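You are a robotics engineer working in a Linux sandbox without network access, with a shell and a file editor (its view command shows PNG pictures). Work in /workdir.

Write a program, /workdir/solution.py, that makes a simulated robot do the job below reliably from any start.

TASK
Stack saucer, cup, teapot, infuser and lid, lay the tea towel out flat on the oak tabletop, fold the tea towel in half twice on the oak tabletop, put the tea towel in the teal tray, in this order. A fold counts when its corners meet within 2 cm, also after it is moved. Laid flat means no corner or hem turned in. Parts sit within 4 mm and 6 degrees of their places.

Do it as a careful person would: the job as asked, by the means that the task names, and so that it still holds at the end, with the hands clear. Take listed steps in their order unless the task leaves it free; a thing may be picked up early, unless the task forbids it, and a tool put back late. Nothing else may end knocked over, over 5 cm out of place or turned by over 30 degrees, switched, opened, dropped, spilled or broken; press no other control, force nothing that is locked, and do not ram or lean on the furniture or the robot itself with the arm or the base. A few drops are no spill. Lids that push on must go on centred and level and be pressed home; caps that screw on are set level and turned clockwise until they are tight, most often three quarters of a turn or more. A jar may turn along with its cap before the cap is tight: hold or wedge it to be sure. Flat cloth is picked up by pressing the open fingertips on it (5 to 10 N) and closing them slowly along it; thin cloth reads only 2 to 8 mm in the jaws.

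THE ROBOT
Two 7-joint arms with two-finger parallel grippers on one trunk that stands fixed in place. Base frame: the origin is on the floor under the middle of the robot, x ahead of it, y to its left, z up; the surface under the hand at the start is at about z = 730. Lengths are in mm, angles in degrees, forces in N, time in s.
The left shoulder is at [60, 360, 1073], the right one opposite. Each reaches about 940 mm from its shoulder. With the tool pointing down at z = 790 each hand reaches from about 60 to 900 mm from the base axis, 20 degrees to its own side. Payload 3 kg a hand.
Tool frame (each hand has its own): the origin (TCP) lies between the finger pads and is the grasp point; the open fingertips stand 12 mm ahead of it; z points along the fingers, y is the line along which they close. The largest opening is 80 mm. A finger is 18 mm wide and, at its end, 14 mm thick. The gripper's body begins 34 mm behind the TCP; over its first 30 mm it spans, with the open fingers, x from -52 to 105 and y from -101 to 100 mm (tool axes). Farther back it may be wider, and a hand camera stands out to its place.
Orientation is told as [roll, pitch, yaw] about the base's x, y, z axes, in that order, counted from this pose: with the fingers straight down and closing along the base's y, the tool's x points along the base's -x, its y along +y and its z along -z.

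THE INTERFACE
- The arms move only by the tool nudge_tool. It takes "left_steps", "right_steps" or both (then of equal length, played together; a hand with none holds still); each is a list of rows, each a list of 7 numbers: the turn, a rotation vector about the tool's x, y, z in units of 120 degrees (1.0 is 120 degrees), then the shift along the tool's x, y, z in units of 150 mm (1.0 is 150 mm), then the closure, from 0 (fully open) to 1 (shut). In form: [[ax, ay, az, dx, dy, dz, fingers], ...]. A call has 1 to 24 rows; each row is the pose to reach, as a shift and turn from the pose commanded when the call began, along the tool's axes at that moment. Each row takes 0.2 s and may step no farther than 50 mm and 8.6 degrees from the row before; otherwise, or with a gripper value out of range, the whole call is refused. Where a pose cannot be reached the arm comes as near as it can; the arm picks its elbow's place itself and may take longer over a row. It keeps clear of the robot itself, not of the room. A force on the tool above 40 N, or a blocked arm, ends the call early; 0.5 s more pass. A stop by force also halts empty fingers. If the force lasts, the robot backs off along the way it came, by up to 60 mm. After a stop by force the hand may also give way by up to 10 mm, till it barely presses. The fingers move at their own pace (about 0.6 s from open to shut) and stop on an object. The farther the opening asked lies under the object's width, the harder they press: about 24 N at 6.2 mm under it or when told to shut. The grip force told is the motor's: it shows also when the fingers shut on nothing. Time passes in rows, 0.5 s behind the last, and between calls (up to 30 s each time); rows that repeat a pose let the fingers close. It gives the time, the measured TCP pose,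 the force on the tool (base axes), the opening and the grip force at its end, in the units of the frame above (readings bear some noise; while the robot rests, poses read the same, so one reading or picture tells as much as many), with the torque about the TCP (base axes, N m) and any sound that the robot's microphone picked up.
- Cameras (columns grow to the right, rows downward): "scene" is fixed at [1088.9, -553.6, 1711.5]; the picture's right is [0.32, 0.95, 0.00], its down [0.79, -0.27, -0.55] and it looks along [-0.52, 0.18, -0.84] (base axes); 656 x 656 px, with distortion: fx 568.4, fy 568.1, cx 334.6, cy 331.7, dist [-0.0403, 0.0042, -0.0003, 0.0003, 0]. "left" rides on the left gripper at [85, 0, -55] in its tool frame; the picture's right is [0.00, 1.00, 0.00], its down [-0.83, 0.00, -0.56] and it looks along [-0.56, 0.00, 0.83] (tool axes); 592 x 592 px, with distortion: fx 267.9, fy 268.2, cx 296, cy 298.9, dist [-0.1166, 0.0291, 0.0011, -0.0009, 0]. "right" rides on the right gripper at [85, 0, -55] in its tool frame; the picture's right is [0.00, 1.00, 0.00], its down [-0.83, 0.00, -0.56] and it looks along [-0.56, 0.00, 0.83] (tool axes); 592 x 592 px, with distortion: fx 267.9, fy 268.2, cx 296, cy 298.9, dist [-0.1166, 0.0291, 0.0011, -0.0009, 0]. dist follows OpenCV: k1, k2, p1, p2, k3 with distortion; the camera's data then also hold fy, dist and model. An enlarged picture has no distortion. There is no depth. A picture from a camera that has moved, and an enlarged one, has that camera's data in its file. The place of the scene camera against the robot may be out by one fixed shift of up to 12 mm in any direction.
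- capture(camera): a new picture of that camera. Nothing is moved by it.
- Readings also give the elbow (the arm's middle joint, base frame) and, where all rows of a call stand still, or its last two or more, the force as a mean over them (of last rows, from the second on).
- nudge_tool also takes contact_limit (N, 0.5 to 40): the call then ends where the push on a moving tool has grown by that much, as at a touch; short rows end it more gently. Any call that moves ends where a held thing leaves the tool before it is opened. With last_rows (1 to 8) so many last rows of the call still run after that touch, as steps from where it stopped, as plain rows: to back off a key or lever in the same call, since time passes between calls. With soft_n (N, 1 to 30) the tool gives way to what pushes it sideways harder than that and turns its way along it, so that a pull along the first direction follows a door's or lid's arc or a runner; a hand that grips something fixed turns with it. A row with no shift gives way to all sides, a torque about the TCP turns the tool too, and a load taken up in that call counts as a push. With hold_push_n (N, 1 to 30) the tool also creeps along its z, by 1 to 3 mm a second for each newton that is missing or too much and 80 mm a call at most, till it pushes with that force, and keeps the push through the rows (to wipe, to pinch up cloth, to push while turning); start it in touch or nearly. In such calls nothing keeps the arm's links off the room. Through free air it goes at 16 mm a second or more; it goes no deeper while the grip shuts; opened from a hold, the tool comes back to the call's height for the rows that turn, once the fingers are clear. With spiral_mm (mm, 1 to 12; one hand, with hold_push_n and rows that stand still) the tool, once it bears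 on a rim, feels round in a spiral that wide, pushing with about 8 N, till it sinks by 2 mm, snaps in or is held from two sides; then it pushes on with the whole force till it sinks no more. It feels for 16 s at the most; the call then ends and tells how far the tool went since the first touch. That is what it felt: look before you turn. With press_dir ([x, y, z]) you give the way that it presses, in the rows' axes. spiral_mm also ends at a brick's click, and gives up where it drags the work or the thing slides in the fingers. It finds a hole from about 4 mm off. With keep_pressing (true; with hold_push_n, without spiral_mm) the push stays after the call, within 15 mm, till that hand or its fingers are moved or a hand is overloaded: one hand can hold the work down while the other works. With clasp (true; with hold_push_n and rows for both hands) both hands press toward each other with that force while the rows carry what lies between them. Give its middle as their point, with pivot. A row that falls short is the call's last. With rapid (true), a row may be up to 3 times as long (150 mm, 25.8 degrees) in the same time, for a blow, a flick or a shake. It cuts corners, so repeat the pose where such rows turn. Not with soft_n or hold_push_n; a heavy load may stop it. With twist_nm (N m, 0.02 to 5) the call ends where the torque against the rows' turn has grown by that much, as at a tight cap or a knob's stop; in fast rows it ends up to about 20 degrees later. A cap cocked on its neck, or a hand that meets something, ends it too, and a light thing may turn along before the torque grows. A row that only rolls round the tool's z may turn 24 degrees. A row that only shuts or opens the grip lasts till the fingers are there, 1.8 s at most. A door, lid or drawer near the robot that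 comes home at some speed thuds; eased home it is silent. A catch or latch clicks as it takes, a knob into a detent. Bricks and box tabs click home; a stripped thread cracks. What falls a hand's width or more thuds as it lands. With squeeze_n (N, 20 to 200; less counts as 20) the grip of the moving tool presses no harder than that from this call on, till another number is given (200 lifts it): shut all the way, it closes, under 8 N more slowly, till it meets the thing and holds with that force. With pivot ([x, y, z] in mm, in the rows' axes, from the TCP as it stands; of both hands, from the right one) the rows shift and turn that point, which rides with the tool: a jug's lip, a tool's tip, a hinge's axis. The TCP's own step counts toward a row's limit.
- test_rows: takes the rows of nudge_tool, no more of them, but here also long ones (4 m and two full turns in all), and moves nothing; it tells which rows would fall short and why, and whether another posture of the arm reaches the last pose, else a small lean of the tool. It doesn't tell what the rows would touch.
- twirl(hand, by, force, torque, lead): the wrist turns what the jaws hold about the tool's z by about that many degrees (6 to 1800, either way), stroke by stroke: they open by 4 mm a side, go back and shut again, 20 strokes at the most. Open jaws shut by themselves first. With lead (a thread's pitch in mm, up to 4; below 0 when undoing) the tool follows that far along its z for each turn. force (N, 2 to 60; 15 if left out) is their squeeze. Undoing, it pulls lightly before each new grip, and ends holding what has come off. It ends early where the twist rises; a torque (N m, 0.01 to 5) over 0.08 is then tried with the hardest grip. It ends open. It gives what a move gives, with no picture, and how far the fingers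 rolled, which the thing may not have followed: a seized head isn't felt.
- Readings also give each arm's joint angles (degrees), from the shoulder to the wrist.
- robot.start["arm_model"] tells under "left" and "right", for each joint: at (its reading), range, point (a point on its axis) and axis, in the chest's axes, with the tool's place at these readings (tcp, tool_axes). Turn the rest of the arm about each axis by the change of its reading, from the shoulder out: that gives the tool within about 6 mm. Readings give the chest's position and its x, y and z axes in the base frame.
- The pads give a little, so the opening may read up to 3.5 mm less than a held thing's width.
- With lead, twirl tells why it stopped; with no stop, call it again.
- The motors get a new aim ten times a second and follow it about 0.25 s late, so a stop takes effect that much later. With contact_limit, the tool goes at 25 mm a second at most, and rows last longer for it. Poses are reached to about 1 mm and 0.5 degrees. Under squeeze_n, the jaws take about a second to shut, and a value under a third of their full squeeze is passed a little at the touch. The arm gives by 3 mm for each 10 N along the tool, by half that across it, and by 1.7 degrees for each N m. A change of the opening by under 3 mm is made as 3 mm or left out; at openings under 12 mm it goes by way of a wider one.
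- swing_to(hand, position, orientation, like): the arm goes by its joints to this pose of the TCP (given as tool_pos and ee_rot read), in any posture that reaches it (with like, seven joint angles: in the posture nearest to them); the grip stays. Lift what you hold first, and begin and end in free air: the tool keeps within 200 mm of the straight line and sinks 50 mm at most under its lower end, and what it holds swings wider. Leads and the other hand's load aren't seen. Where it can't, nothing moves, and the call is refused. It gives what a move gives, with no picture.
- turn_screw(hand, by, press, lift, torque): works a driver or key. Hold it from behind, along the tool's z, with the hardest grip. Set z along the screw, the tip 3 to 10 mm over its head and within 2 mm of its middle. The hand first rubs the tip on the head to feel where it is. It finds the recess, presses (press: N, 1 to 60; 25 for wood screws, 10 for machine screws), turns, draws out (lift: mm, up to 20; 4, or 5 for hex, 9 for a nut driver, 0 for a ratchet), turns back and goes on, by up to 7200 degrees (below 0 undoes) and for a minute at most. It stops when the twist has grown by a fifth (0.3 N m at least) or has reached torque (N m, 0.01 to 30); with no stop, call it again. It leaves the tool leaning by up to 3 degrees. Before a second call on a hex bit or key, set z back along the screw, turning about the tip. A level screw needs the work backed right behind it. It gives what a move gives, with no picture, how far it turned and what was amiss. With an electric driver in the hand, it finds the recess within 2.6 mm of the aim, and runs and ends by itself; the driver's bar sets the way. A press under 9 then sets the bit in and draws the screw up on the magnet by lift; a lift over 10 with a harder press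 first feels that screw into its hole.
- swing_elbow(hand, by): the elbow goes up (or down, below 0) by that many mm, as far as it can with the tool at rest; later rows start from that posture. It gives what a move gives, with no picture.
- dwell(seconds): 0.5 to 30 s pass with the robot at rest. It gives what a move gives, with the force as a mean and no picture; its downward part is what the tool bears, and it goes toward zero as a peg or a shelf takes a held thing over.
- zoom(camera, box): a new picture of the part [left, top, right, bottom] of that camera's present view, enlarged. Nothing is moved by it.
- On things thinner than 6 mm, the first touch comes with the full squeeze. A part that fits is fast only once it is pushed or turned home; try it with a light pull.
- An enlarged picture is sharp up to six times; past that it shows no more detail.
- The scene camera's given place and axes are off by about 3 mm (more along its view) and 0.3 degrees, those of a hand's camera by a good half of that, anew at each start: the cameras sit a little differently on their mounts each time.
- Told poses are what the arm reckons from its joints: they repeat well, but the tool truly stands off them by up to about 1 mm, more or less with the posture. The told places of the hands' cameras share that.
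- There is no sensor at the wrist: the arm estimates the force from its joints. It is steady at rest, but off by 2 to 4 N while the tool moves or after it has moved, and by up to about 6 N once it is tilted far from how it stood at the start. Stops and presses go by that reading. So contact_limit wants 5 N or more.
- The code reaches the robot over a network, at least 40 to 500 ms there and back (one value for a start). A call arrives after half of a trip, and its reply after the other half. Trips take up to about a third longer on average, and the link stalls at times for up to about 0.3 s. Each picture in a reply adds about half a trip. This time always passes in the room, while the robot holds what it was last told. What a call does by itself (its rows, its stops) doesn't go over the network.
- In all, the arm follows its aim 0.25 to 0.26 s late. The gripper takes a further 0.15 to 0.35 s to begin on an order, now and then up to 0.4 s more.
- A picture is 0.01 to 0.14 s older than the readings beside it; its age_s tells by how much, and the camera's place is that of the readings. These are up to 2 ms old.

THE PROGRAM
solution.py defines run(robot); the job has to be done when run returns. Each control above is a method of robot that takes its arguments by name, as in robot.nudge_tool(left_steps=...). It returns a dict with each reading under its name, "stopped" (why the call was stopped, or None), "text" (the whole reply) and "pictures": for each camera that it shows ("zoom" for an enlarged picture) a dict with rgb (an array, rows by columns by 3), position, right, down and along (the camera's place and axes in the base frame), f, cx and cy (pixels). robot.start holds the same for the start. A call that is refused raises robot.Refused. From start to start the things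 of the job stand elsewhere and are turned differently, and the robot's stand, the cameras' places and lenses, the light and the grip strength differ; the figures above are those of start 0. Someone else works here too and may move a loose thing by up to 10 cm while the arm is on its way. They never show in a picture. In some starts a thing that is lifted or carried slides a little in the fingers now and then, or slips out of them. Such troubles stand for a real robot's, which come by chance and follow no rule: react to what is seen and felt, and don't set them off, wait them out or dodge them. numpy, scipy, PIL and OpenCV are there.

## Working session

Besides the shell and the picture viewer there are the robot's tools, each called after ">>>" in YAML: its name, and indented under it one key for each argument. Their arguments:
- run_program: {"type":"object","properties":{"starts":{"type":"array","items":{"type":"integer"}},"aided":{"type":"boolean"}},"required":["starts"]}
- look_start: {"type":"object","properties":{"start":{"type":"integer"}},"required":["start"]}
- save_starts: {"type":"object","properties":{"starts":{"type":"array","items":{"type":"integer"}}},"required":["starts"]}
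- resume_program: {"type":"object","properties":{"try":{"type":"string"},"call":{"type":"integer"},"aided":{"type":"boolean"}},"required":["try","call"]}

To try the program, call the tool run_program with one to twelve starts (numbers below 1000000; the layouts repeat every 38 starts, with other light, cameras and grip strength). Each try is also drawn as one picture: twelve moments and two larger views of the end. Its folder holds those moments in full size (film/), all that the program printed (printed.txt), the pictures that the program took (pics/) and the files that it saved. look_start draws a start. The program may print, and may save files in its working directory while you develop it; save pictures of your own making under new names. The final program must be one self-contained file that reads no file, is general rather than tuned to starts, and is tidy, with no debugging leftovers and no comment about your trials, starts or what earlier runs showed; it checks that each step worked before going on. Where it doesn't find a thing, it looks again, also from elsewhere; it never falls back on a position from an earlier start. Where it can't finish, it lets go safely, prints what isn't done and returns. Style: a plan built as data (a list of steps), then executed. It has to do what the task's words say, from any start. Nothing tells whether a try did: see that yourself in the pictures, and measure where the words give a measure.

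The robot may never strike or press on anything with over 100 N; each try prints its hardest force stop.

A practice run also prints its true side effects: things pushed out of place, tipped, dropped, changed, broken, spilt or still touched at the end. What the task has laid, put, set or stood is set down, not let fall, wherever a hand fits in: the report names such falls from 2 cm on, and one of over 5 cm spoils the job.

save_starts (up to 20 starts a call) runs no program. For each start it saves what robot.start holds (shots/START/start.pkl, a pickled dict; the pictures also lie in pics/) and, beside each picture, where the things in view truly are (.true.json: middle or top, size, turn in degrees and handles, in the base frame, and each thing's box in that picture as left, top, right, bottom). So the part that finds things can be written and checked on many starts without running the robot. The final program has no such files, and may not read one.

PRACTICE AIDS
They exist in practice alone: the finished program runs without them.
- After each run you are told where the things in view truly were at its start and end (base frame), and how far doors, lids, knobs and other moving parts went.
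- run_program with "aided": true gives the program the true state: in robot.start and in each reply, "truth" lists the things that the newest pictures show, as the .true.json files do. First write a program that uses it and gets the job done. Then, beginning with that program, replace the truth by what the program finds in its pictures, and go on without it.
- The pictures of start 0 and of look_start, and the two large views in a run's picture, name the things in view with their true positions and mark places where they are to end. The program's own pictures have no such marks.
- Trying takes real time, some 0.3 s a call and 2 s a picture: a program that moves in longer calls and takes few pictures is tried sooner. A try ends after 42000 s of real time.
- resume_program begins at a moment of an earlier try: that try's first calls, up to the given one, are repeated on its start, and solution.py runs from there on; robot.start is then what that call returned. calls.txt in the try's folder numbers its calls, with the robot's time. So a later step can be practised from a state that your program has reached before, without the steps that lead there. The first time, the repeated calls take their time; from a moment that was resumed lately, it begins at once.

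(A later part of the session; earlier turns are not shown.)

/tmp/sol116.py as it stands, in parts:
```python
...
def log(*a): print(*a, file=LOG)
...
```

```bash
cd /workdir; python - <<'E'
import re,cv2,numpy as np
ims=[]
for s in (722,724,728,732,739,741,744):
    t=open('runs/124_start%d/log.txt'%s).read()
    for n,w in re.findall(r'> JAW (\d+)\n(?:.*\n)*?   > scoop (\S+)',t):
        im=cv2.resize(cv2.imread('runs/124_start%d/shots/%03d.png'%(s,int(n))),(260,260),interpolation=cv2.INTER_AREA); cv2.putText(im,'%d %s'%(s,w),(4,20),0,.7,(255,255,255),2); ims.append(im)
ims+=[ims[0]*0]*(-len(ims)%6)
cv2.imwrite('view/b.png',np.vstack([np.hstack(ims[i:i+6]) for i in range(0,len(ims),6)]))
E
for s in 724 732 744; do grep -a -B6 -A7 "> swept" runs/124_start$s/log.txt | grep -a nudge | head -8 | sed 's/ q\[[^]]*\]//g; s/real=[0-9]*//' | cut -c1-150; echo; done
```

```text
#221 nudge_tool R[19] [659.2, -80.5, 808.1] [6.1, -0.1, 47.2] F[-0.8, -1.9, -1.6] w34.1/0 t=352.9  
#222 nudge_tool R[4] [660.5, -80.5, 753.6] [6.1, -0.1, 47.2] F[-0.4, -0.4, -1.6] w34.1/0 t=354.3  
#223 nudge_tool R[6] [660.2, -79.7, 745.3] [5.8, 0.0, 47.1] F[-2.64, -0.83, 3.62] w33.9/0 t=356.1  
#224 nudge_tool R[7] [655.5, -73.9, 749.3] [5.8, -0.5, 47.3] F[-0.4, -1.2, 0.8] w11.0/3 t=358.3  STOP stopped in row 7 (right hand): the held thing le
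#225 nudge_tool R[1] [653.3, -72.2, 745.2] [5.7, 0.0, 46.8] F[1.8, -2.0, 5.9] w12.3/0 t=359.0  
#226 nudge_tool R[1] [653.3, -72.1, 745.2] [5.8, 0.0, 46.9] F[1.56, -2.28, 6.18] w12.3/0 t=359.8  
#228 nudge_tool R[2] [651.4, -71.5, 745.9] [5.8, 0.1, 46.9] F[0.4, -1.1, 0.6] w12.3/0 t=360.9  
#229 nudge_tool R[1] [651.4, -71.5, 745.7] [5.8, 0.2, 46.9] F[0.39, -1.08, 1.19] w12.3/0 t=361.7  

#340 nudge_tool R[4] [707.8, 28.3, 751.8] [6.0, 0.1, 45.6] F[2.6, -0.5, 1.1] w34.2/0 t=648.1  
#341 nudge_tool R[6] [707.1, 28.7, 745.3] [5.8, 0.1, 45.5] F[2.05, -0.57, 2.32] w34.1/0 t=650.0  
#342 nudge_tool R[7] [701.1, 36.6, 746.6] [6.0, 0.0, 45.9] F[1.9, -1.9, 1.5] w11.6/1 t=652.7  STOP stopped in row 7 (right hand): the held thing left 
#343 nudge_tool R[1] [701.3, 36.4, 746.9] [6.0, 0.0, 45.9] F[1.6, -1.8, 1.2] w11.6/0 t=653.4  STOP stopped in row 1 (right hand): the held thing left 
#344 nudge_tool R[1] [699.6, 36.6, 745.2] [6.0, -0.1, 45.5] F[2.5, -2.5, 3.7] w11.5/0 t=654.3  
#345 nudge_tool R[1] [699.4, 36.5, 745.1] [6.0, -0.1, 45.4] F[2.78, -2.39, 3.99] w11.5/0 t=655.2  
#347 nudge_tool R[2] [699.1, 36.4, 746.6] [6.0, 0.0, 45.5] F[2.2, -2.0, 1.1] w11.5/0 t=656.5  
#348 nudge_tool R[1] [699.3, 36.4, 746.8] [6.0, 0.0, 45.5] F[2.08, -2.0, 1.16] w11.5/0 t=657.5  

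#448 nudge_tool R[21] [729.2, -80.4, 807.4] [6.1, 0.0, 45.5] F[-0.7, -0.9, -1.0] w33.9/0 t=745.5  
#449 nudge_tool R[4] [729.6, -80.2, 752.5] [6.2, 0.0, 45.5] F[-0.2, -0.4, -0.8] w33.9/0 t=746.8  
#450 nudge_tool R[6] [729.2, -80.0, 745.9] [5.8, 0.0, 45.4] F[-2.31, -2.67, 3.58] w33.3/0 t=748.6  
#451 nudge_tool R[7] [722.8, -72.4, 745.5] [5.8, -0.2, 45.7] F[1.7, -4.6, 6.4] w10.1/3 t=750.8  
#452 nudge_tool R[1] [722.5, -72.1, 745.5] [5.7, 0.1, 45.9] F[0.57, -3.15, 5.75] w10.1/2 t=752.0  
#454 nudge_tool R[2] [721.6, -72.6, 746.0] [6.1, 0.2, 45.5] F[0.0, -0.3, 0.4] w12.2/0 t=753.8  
#455 nudge_tool R[1] [721.6, -72.7, 746.0] [6.1, 0.2, 45.5] F[-0.02, -0.46, 0.52] w12.2/0 t=754.5  
#456 nudge_tool R[5] [720.1, -70.0, 746.5] [6.1, 0.2, 45.5] F[0.8, -2.3, -0.7] w2.0/0 t=756.6  
```

View /workdir/view/b.png

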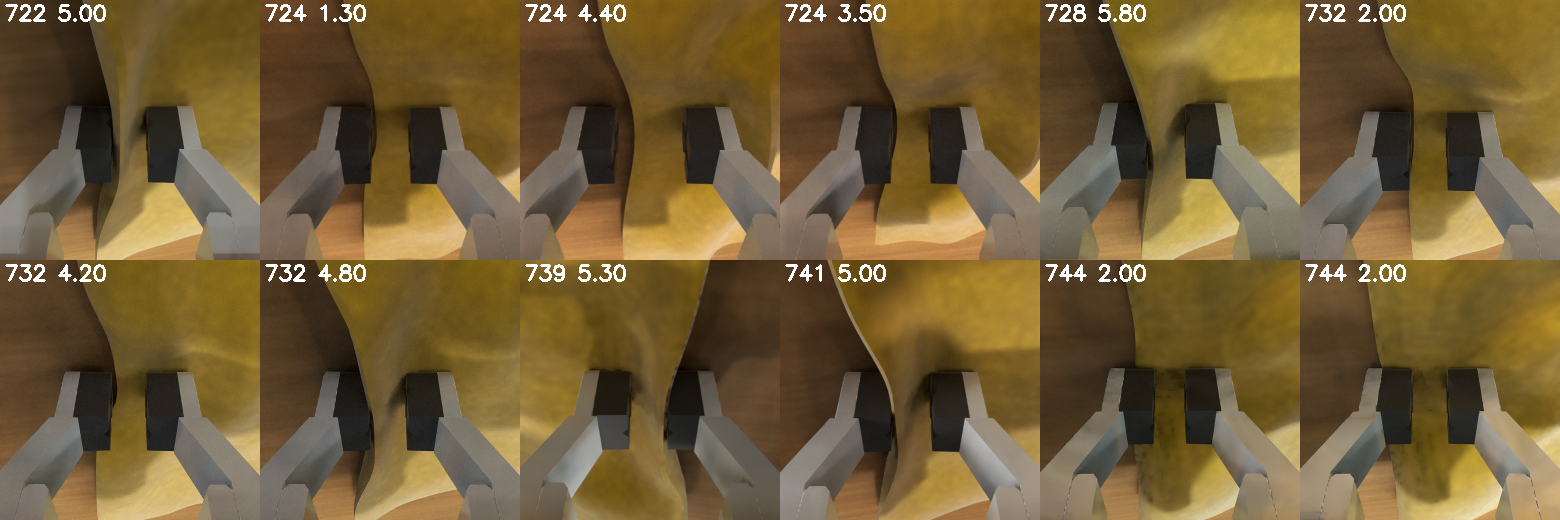

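```bash
cd /workdir; wc -l dev/*.py; cat dev/main.py; cat dev/tidy.py
```

```text
    26 dev/air.py
    12 dev/c1.py
   514 dev/cloth.py
   382 dev/cloth_061.py
   422 dev/core.py
    11 dev/crop.py
    72 dev/dbg.py
     6 dev/dev_main.py
    12 dev/e1.py
    22 dev/e10.py
    19 dev/e11.py
    18 dev/e12.py
    11 dev/e13.py
    34 dev/e14.py
    48 dev/e2.py
    45 dev/e20.py
    15 dev/e21.py
    22 dev/e22.py
    19 dev/e23.py
    25 dev/e24.py
    57 dev/e25.py
    83 dev/e26.py
    96 dev/e27.py
   107 dev/e28.py
   105 dev/e29.py
    42 dev/e3.py
    25 dev/e30.py
     7 dev/e31.py
    18 dev/e32.py
    25 dev/e33.py
    25 dev/e34.py
    57 dev/e35.py
    20 dev/e4.py
    41 dev/e40.py
    33 dev/e41.py
    33 dev/e42.py
    45 dev/e43.py
    29 dev/e44.py
    38 dev/e45.py
    12 dev/e46.py
    34 dev/e47.py
    48 dev/e48.py
    43 dev/e49.py
    10 dev/e5.py
    92 dev/e50.py
    78 dev/e51.py
    99 dev/e52.py
    75 dev/e53.py
    88 dev/e54.py
    53 dev/e55.py
    55 dev/e56.py
    66 dev/e57.py
    13 dev/e6.py
    50 dev/e60.py
    16 dev/e7.py
    19 dev/e8.py
    26 dev/e9.py
    53 dev/ex.py
    47 dev/f1.py
    34 dev/fake.py
  2708 dev/final.py
   318 dev/fold.py
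   172 dev/fold_061.py
    23 dev/hooks.py
    23 dev/ik.py
   223 dev/job.py
    36 dev/ld.py
    60 dev/lib0.py
    11 dev/m1.py
    21 dev/m2.py
    60 dev/main.py
    95 dev/mock.py
    10 dev/mont.py
    30 dev/p1.py
     9 dev/p10.py
    10 dev/p11.py
    14 dev/p12.py
    16 dev/p13.py
     8 dev/p14.py
     9 dev/p15.py
    23 dev/p2.py
    25 dev/p3.py
    10 dev/p4.py
     9 dev/p5.py
    18 dev/p6.py
    18 dev/p7.py
     9 dev/p8.py
    16 dev/p9.py
    25 dev/plan1.py
    11 dev/plan2.py
     9 dev/plan3.py
    22 dev/poses.py
    20 dev/r.py
    11 dev/show.py
   128 dev/sight.py
   261 dev/stack.py
    22 dev/summ.py
    17 dev/summ2.py
   192 dev/tea.py
    19 dev/tidy.py
    25 dev/top.py
   626 dev/towel.py
   410 dev/towel_061.py
    82 dev/towel_oldfold.py
    18 dev/tv.py
    49 dev/x27.py
    60 dev/x28.py
    58 dev/x29.py
    24 dev/x60.py
    16 dev/x61.py
    15 dev/x62.py
  9736 total


# ---------------------------------------------------------------- the plan

@dataclass
class Step:
    """What is to be done, by which action, how often it may be tried, and how many steps to go back if it fails."""
    what: str
    action: object
    tries: int
    back: int = 0


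PLAN = [
    Step("find the table and the things on it", survey, 2),
    Step("stand the cup on the saucer", partial(stack, part=CUP, base=SAUCER), 4),
    Step("stand the teapot on the cup", partial(stack, part=TEAPOT, base=CUP), 4),
    Step("put the infuser in the teapot", partial(stack, part=INFUSER, base=TEAPOT), 4),
    Step("put the lid on the infuser", partial(stack, part=LID, base=INFUSER), 4),
    Step("find where the teal tray leaves room", see_tray, 1),
    Step("lay the tea towel out flat", lay_flat, 40),
    Step("fold the tea towel in half", fold_across, 15, back=1),
    Step("fold the tea towel in half again", fold_again, 12, back=2),
    Step("put the tea towel in the teal tray", put_away, 8, back=3),
]
TIME_LIMIT_S = 9000.0


def leave(job):
    """Sets down whatever the hands still hold and takes them clear."""
    for action in (set_down_cloth, lambda job: job.park("left"), lambda job: job.park("right")):
        try:
            action(job)
        except (Failed, job.rig.robot.Refused) as failure:
            print("While leaving:", failure)


def run(robot):
    """Works through the plan. No new attempt at the towel is begun once the time is up."""
    job, index, tries = Job(robot), 0, [0] * len(PLAN)
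    deadline = time.monotonic() + TIME_LIMIT_S
    begin(job)
    while index < len(PLAN) and tries[index] < PLAN[index].tries and go_on(job, PLAN[index]):
        step = PLAN[index]
        if step.action is lay_flat and time.monotonic() > deadline:
            break
        tries[index] += 1
        try:
            step.action(job)
            index = again(job, index + 1, tries)
        except Exception as failure:
            note('FAILED', step.what, failure, job.rig.reading['time_s']); crash(failure)
            print("Could not %s: %s" % (step.what, failure))
            job.failures.append(failure)
            if isinstance(failure, Lost):
                break
            index -= step.back
    leave(job)
    for step in PLAN[index:]:
        print("Not done:", step.what)
import ast,re,sys
DEBUG={'note','miss','study','jaw','variants','begin','crash'}
src=''.join(open('/workdir/dev/%s.py'%m).read() for m in 'core sight tea job stack cloth towel fold main'.split())
src=src.replace(' and go_on(job, PLAN[index])','').replace('index = again(job, index + 1, tries)','index += 1').replace('import dataclass, replace','import dataclass')
lines=src.split('\n'); cuts=[]
for n in ast.walk(ast.parse(src)):
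    if isinstance(n,ast.Expr) and isinstance(n.value,ast.Call) and getattr(n.value.func,'id',None) in DEBUG:
        assert n.lineno==n.end_lineno; cuts.append((n.lineno-1,n.col_offset,n.end_col_offset))
for i,a,b in sorted(cuts,reverse=True):
    l=lines[i]; l=l[:a].rstrip().rstrip(';')+l[b:] if l[:a].strip() else l[:a]+l[b:].lstrip('; ')
    lines[i]=l if l.strip() else None if not any(c[0]==i and c[1]<a for c in cuts) else l
head='''"""Stacks the tea things, lays the tea towel out flat, folds it twice and puts it in the teal tray.

The plan at the end of the file lists the steps. Each one finds its things in the pictures, acts, and checks the result.
"""
'''
out=head+'\n'.join(l for l in lines if l is not None)
if len(sys.argv)>1: out=re.sub(r'TIME_LIMIT_S = [\d.]+','TIME_LIMIT_S = %.1f'%float(sys.argv[1]),out)
ast.parse(out); open('/workdir/dev/final.py','w').write(out)
```

```bash
cd /workdir; cat dev/fold.py
```

```text
# ---------------------------------------------------------------- folding

INSET = 21.0
SCOOPS = ((24.0, 0.0), (26.5, -9.0), (22.0, 9.0))
INTO_TRAY = ((135.0, 122.0), (85.0, 125.0), (18.0, 100.0), (-45.0, 55.0), (-41.0, 28.0))
PACKET = TOWEL / 2
HEADINGS = np.arange(-180.0, 180.0, 15.0)
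EDGE_LIMIT = 400.0


@dataclass
class Fold:
    """How a fold is made: the grips to try, each so far in from both ends, how far off the middle, the size that it gives,
    how far the hems brush the table before they trail, and the ways to lay it down (a tilt, and for one over the table's
    edge the height of the hands).

    The half that comes to lie below takes the longer way round the bend at the table, so it is given more cloth.
    Tools that are tilted toward the trailing cloth add a bend the other way, which also evens that out.
    """
    grips: tuple
    bias: float
    size: np.ndarray
    brush: float
    manners: tuple

    def on_top(self):
        """The crease's way down, as distances back from its end and heights."""
        low = 1.17 * self.size[0] - 42.0
        return ((low + self.brush + 30.0, low + 30.0), (low + self.brush + 10.0, low + 7.0), (low + 10.0, low - 12.0),
                (0.45 * low, 0.6 * low), (0.0, 27.0), (-45.0, 35.0))

    def over_edge(self, edge, level):
        """The same with the hems hung beyond an edge so far back and drawn up over it, which tucks no corner under."""
        return ((edge + 32.0, self.size[0] + 22.0), (edge + 32.0, level + 22.0), (edge - 40.0, level + 2.0),
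                (22.0, level - 2.0), (0.0, 27.0), (-45.0, 35.0))


ON_TOP = ((35.0, None), (24.0, None), (10.0, None))
FIRST_FOLD = Fold(((ONE_LAYER, INSET, INSET),) * 2, 0.0, TOWEL / (2, 1) + 4.0, 55.0, ON_TOP)
SECOND_FOLD = Fold(((TWO_LAYERS, 26.0, 17.0), (TWO_LAYERS, 19.0, 24.0), (PRESSED, 26.0, 17.0), (TWO_LAYERS, 34.0, 31.0),
                    (PRESSED, 17.0, 25.0), (TWO_LAYERS, 13.0, 12.0)),
                   2.5, PACKET[::-1] + 4.0, 85.0, ((48.0, 76.0), (35.0, 58.0), (22.0, 58.0), *ON_TOP))


def off_free_table(job, points, margin):
    """A cost for cloth that lies at these points, near a tray or the table's edge."""
    room = np.minimum(clear_of_trays(job, points), -job.table.outside(TABLE_HALF, points))
    return lacking(room, margin, 3.0) + lacking(job.tray.outside(TRAY_HALF, points), 2.0 * margin, 5.0)


def piece_cost(job, middles, angles, size):
    """The same for whole rectangles of this size, with their first side along the headings."""
    return np.max([off_free_table(job, middles + bearing(angles) * u * size[0] + bearing(angles + 90.0) * v * size[1], 16.0)
                   for u, v in product((-0.5, 0.0, 0.5), repeat=2)], 0)


def creasing_cost(job, middles, angles, length):
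    """How badly the hands, at best back to back, could pinch the ends of lines of this length."""
    costs = []
    for line, facing in product((angles, angles + 180.0), (0.0, 180.0)):
        half, places = bearing(line) * (length / 2 - INSET), at_height(middles, TABLE_Z + 22.0)
        stage = {"left": (places - half, line + facing), "right": (places + half, line + 180.0)}
        chatter = sum(chatter_cost(hand, p - half * side / 3) for side, (hand, (p, _)) in zip((1, -1), stage.items()))
        costs.append(stage_cost(job, stage, 300.0) + chatter + facing / 3.0)
    return np.min(costs, 0)


def move_towel(job, frame, goal):
    """Slides the towel by its middle from one frame to another, by at most a quarter turn at a time, and looks at it there."""
    turned = wrap(goal.angle - frame.angle)
    if abs(turned) > 100.0:
        halfway = Frame(goal.centre, frame.angle + turned / 2)
        move_towel(job, frame, halfway)
        return move_towel(job, job.outline.box(halfway.angle)[0], goal)
    slide(job, [(0.0, frame.centre, frame.angle + yaw) for yaw in (0.0, 90.0)], goal.centre - frame.centre, turned)
    job.towel, job.crease = goal.centre, goal.angle
    job.outline = see_towel(job, closely=True); miss(job, 'slid')


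def check_fold(job, wanted, dent=14.0, blunt=np.inf, ruffled=np.inf):
    """Checks that the towel shows as the rectangle that a fold of this size gives, with sharp corners and a smooth top."""
    frame, size = job.outline.box(job.crease)
    corners, deepest = job.outline.dents(frame, size)
    note('fold', job.table.local(job.towel), job.table.local(frame.centre), frame.angle - job.table.angle, size, corners, deepest, 'b', job.outline.bluntness(frame, size), 'r', 1000 * job.outline.ruffling(frame, size), 'towel'); miss(job, 'fold')
    if np.any(np.abs(size - wanted) > (11.5, 15.0)) or corners.max() > dent or deepest > dent - 2.0:
        raise Failed("the towel's edges do not meet")
    if job.outline.bluntness(frame, size).max() > blunt or job.outline.ruffling(frame, size) > ruffled:
        raise Failed("a layer of the towel lies out of line")


def check_packet(job, dent=14.0):
    check_fold(job, SECOND_FOLD.size, dent, 9.5, 0.04)


def line_options(job, ends):
    """Costs and poses for pinching both ends of a line, at best square to it and with the hands back to back."""
    angle, options = heading(ends[1] - ends[0]), []
    ways = [[(0.3 * skew ** 2, end, angle + skew) for skew in (0.0, -9.0, 9.0, -18.0, 18.0)] for end in ends]
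    for order in (ways, ways[::-1]):
        for cost, poses in press_pairs(job, dict(zip(HANDS, order)), TWO_LAYERS.gap):
            facing = sum(np.dot(axes[:, 0], np.mean(ends, 0) - p) > 0.0 for p, axes in poses.values())
            options.append((cost + 15.0 * facing, poses))
    return options


def bring_within_reach(job, reluctance, tried):
    """Slides the towel to where both hands can pinch its middle line, if that is so much easier than where it lies.

    It is kept away from the frames that were tried in vain.
    """
    frame, size = job.outline.box(job.crease)
    middles, angles = job.table.grid(200.0, 100.0, 20.0)[:, :, None], frame.angle + np.array([*np.arange(-90.0, 91.0, 15.0), -8.0, 8.0])
    moving = reluctance + piece_cost(job, middles, angles, size) + norm(middles - frame.centre) / 10.0 + np.abs(angles - frame.angle) / 5.0
    for place in tried:
        moving += lacking(norm(middles - place.centre) + 2.0 * np.abs(wrap(angles - place.angle)), 70.0, 3.0)
    order = np.argsort(moving + creasing_cost(job, middles, angles, size[0]), axis=None)[RANKS[:11]]
    places = [(0.0, frame)] * (not tried) + [(moving[i, j, k], Frame(middles[i, j, 0], angles[k])) for i, j, k in zip(*np.unravel_index(order, moving.shape))]
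    options = []
    for cost, there in places:
        if not options or cost < options[0][0] + 60.0:
            pinches = line_options(job, there.at(np.array([-1.0, 1.0]) * (size[0] / 2 - INSET), 0.0))
            options += [(cost + min(more for more, _ in pinches), there, pinches)] if pinches else []
    for cost, there, pinches in sorted(options, key=lambda option: option[0]):
        with suppress(Stuck):
            reachable(job, sorted(pinches, key=lambda option: option[0])[:3], TWO_LAYERS.gap)
            break
    else:
        raise Failed("no place was found to fold the towel")
    note('within', cost, job.table.local(there.centre), there.angle - job.table.angle, there is frame)
    if there is not frame:
        move_towel(job, frame, there)


def plan_fold(job, way, outlook, tilt, level):
    """Chooses how the hands, as they stand, lay the fold down: the lay and its path. outlook gives the costs of what follows."""
    aim, over_edge = job.rig.aim, level is not None
    line = aim["right"][0] - aim["left"][0]
    span = norm(line)
    headings, sides = ((-90.0,), (-1.0,)) if over_edge else (HEADINGS, (1.0, -1.0))
    pitch = 10.0 if over_edge else 20.0
    grid = np.meshgrid(np.arange(-260.0, 201.0, 20.0), np.arange(-160.0, 141.0, pitch), headings, sides)
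    u, v, angle, side = (x.ravel() for x in grid)
    grips = [yaw_of(aim[hand][1]) - heading(line) for hand in HANDS]
    lays = Lays(*job.table.at(u, v).T[:2], job.table.angle + angle, side, *grips)

    def path_of(lays):
        return way.over_edge(job.table.local(lays.at(0.0, 0.0))[..., 0] + TABLE_HALF[0], level) if over_edge else way.on_top()

    turned, swept = np.abs(wrap(lays.angle - heading(line))), way.size[0] if over_edge else way.on_top()[1][0]
    costs = turned / 6.0 + norm(lays.at(0.0, swept) - at_height(aim["left"][0] + line / 2, TABLE_Z)) / 25.0
    costs += piece_cost(job, lays.at(0.0, (swept - 10.0) / 2), lays.angle, (span + 2 * INSET, swept + 10.0))
    if over_edge:
        costs += lacking(clear_of_trays(job, job.table.at(-150.0, v)), span / 2 + INSET + 16.0, 3.0)
        costs += IMPOSSIBLE * (u + TABLE_HALF[0] < way.size[0] + 24.0)
    best = np.flatnonzero((costs < 100.0) & (turned < 125.0))
    if not len(best):
        raise Stuck("no room was found to lay the fold down")
    lays = lays[best]
    stages = lays.stages(span, path_of(lays))
    costs = costs[best] + sum(stage_cost(job, stages[i], upright, tilt * lays.side)
                              for i, upright in ((0, 50.0), (2 - over_edge, 300.0), (3, 120.0), (4, 150.0), (5, 10.0))) / 2
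    for hand in HANDS:
        roll = wrist_roll(hand, *stages[0][hand]) - wrist_roll(hand, aim[hand][0], yaw_of(aim[hand][1]))
        costs += IMPOSSIBLE * (np.abs(roll) > 170.0)
    costs += outlook(lays.at(0.0, way.size[0] / 2 - 20.0), lays.onward())
    costs += IMPOSSIBLE * (over_edge & (costs > EDGE_LIMIT))
    lift = raised(job, HANDS, way.size[0] + 27.0)
    lay = lays[choose(job, "lay the fold down", costs,
                      lambda i: legs_through(job, [lift] + lays[i].stages(span, path_of(lays[i])), tilt * lays[i].side))]
    return lay, path_of(lay)


def lay_fold(job, poses, lay, path, tilt):
    """Lifts the line that was pinched at these poses, till both halves hang together, and lays them down."""
    lift = {hand: (at_height(p, TABLE_Z + path[0][1] + 5.0), yaw) for hand, (p, yaw) in stage_of(poses).items()}
    *stages, tipping = lay.stages(norm(lift["left"][0] - lift["right"][0]), path)
    convey(job, [lift] + stages, 28.0, tilt * lay.side); miss(job, 'down', lay.onward())
    release(job, HANDS, 24.0, [tipping])


def prepare_fold(job, way, outlook, grip, *insets):
    """Takes the hands over the ends of the middle line. Gives the poses to pinch at, and the lay, path and tilt for the fold."""
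    frame, size = job.outline.box(job.crease)
    places = (size[0] / 2 - np.array(insets)) * (-1.0, 1.0)
    ends = [frame.at(u, job.outline.edges_across(frame, u * 0.8).mean()) for u in places]
    note('ends', [job.table.local(e) for e in ends], 'towel')
    poses = reachable(job, line_options(job, ends), grip.gap)
    job.go(above(poses, grip.gap))
    for tilt, level in way.manners:
        with suppress(Stuck):
            lay, path = plan_fold(job, way, outlook, tilt, level)
            shift = bearing(heading(poses["right"][0] - poses["left"][0]) + 90.0 * lay.side) * way.bias
            return {hand: (p + shift, axes) for hand, (p, axes) in poses.items()}, lay, path, tilt
    raise Stuck("no way was found to lay the fold down")


def fold(job, way, outlook, reluctance):
    """Folds the towel on the middle line that runs along job.crease, and looks at what this gives.

    Pleats that have not taken every layer, or have doubled, are smoothed out and made again. Where the arms find no
    way, the towel is slid elsewhere.
    """
    grips, tried = list(way.grips), []
    bring_within_reach(job, reluctance, tried)
    while grips and len(tried) < 3:
        try:
            poses, lay, path, tilt = prepare_fold(job, way, outlook, *grips[0])
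        except Stuck:
            tried.append(job.outline.box(job.crease)[0]); note('CRAMPED')
            job.park(*HANDS)
            bring_within_reach(job, reluctance, tried)
            continue
        note('tilt', tilt, 'edge' if path[0][0] == path[1][0] else 'top', job.table.local(lay.at(0.0, 0.0)))
        if pinch(job, poses, grips[0][0]):
            break
        miss(job, 'thin')
        smooth(job, HANDS, grips.pop(0)[0])
        job.outline = see_towel(job, closely=True); miss(job, 'smoothed')
    else:
        raise Failed("the towel's middle line was not gripped")
    miss(job, 'pinched', heading(poses["right"][0] - poses["left"][0]) - 90.0 * lay.side)
    job.crease = float(lay.onward())
    lay_fold(job, poses, lay, path, tilt)
    job.towel = lay.at(0.0, way.size[0] / 2 - 20.0)
    job.outline = see_towel(job, closely=True)


def fold_across(job):
    """Folds the flat towel so that its short edges meet, at best with its far end on top, since that may curl up."""
    def outlook(middles, creases):
        return np.minimum(creasing_cost(job, middles, creases, PACKET[0]), 80.0) + 10.0 * bearing(creases) @ job.table.u + 10.0

    job.crease = job.table.angle + 90.0
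    fold(job, FIRST_FOLD, outlook, 160.0)
    check_fold(job, FIRST_FOLD.size)


def tray_frame(job):
    """The teal tray's frame, with v pointing to the free part of the table."""
    return Frame(job.tray.centre, job.table.angle + wrap(job.tray.angle - job.table.angle, 180.0))


def tray_hand(job):
    return min(HANDS, key=lambda hand: norm(job.tray.centre - SHOULDER[hand]))


def boarding_cost(job, middles, creases):
    """How badly packets lie for being taken by the crease and drawn into the tray."""
    tray, grips = tray_frame(job), middles + bearing(creases) * (PACKET[1] / 2 - 10.0)
    along, back, _ = np.moveaxis(tray.local(grips), -1, 0)
    cost = np.minimum(np.abs(wrap(creases - tray.angle + 90.0)) / 2.0, 25.0) + np.hypot(along, back - 170.0) / 15.0
    return cost + lacking(back, 162.0, 3.0) + np.minimum(chatter_cost(tray_hand(job), grips), 90.0) / 3


def fold_again(job):
    """Folds the towel at right angles to its first crease."""
    fold(job, SECOND_FOLD, partial(boarding_cost, job), 60.0)
    check_packet(job)


def board_tray(job, tray, depth, aside):
    """Takes the packet by its last crease, so deep and so far off its middle, and draws it over the rim into the tray.

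    Tells whether it was gripped.
    """
    hand, (frame, size) = tray_hand(job), job.outline.box(job.crease)
    places = tray.at(np.arange(-100.0, 101.0, 20.0), 235.0)
    costs = boarding_cost(job, places, tray.angle - 90.0)
    note('boarding', boarding_cost(job, frame.centre, frame.angle), costs.min(), tray.local(frame.centre), wrap(frame.angle - tray.angle + 90.0))
    if boarding_cost(job, frame.centre, frame.angle) > costs.min() + 16.0:
        move_towel(job, frame, Frame(places[np.argmin(costs)], tray.angle - 90.0))
        frame, size = job.outline.box(job.crease)
    edge = -job.outline.edges_across(Frame(frame.centre, frame.angle + 90.0), aside, 15.0)[0]
    grip = frame.at(edge - depth + SCOOP.gap / 2, aside); note('edge', edge - size[0] / 2)
    along, back, _ = tray.local(grip)
    path = [tray.at(along, max(back - 60.0, 160.0), 120.0)] + [tray.at(aside, v, h) for v, h in INTO_TRAY]

    def stages_of(poses):
        p, yaw = stage_of(poses)[hand]
        return [{hand: (p + UP * 25.0, yaw)}] + [{hand: (q, yaw + tray.angle - 90.0 - frame.angle)} for q in path]

    options = press_poses(job, hand, [(0.0, grip, frame.angle + 90.0)], SCOOP.gap)
    poses = reachable(job, [(cost + sum(stage_cost(job, x) for x in stages_of(poses)[1:5]), poses) for cost, poses in options], SCOOP.gap)
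    gripped = scoop(job, hand, poses[hand], -frame.u)
    miss(job, 'scoop')
    if gripped:
        down, (lift, *stages) = raised(job, [hand], 0.0), stages_of(job.rig.aim)
        job.rig.play(legs_through(job, [lift]), step=20.0, persist=2)
        gripped = has_pleat(job, hand, SCOOP)
        note('lifted', job.rig.width(hand), job.rig.reading[hand + "_finger_force"])
        if gripped:
            convey(job, stages, step=20.0); miss(job, 'in'); note('carried', job.rig.width(hand), job.rig.reading[hand + "_finger_force"])
            job.towel = tray.centre
        else:
            job.rig.play(legs_through(job, [down]), step=20.0, persist=2)
    release(job, [hand], 26.0)
    return gripped


def put_away(job):
    """Puts the packet in the tray and checks that it lies there as it was folded."""
    see_tray(job)
    tray = tray_frame(job)
    for depth, aside in SCOOPS:
        gripped = board_tray(job, tray, depth, aside)
        job.outline = see_towel(job, closely=True)
        if gripped:
            break
        check_packet(job)
    else:
        raise Failed("the packet was not gripped")
    note('tray', tray.local(job.outline.rim).min(0)[:2], tray.local(job.outline.rim).max(0)[:2], 'towel'); miss(job, 'tray')
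    if tray.outside(TRAY_HALF, job.outline.rim).max() > 3.0:
        raise Failed("the towel does not lie inside the tray")
    job.crease = tray.angle - 90.0
    check_packet(job, 10.5)
```

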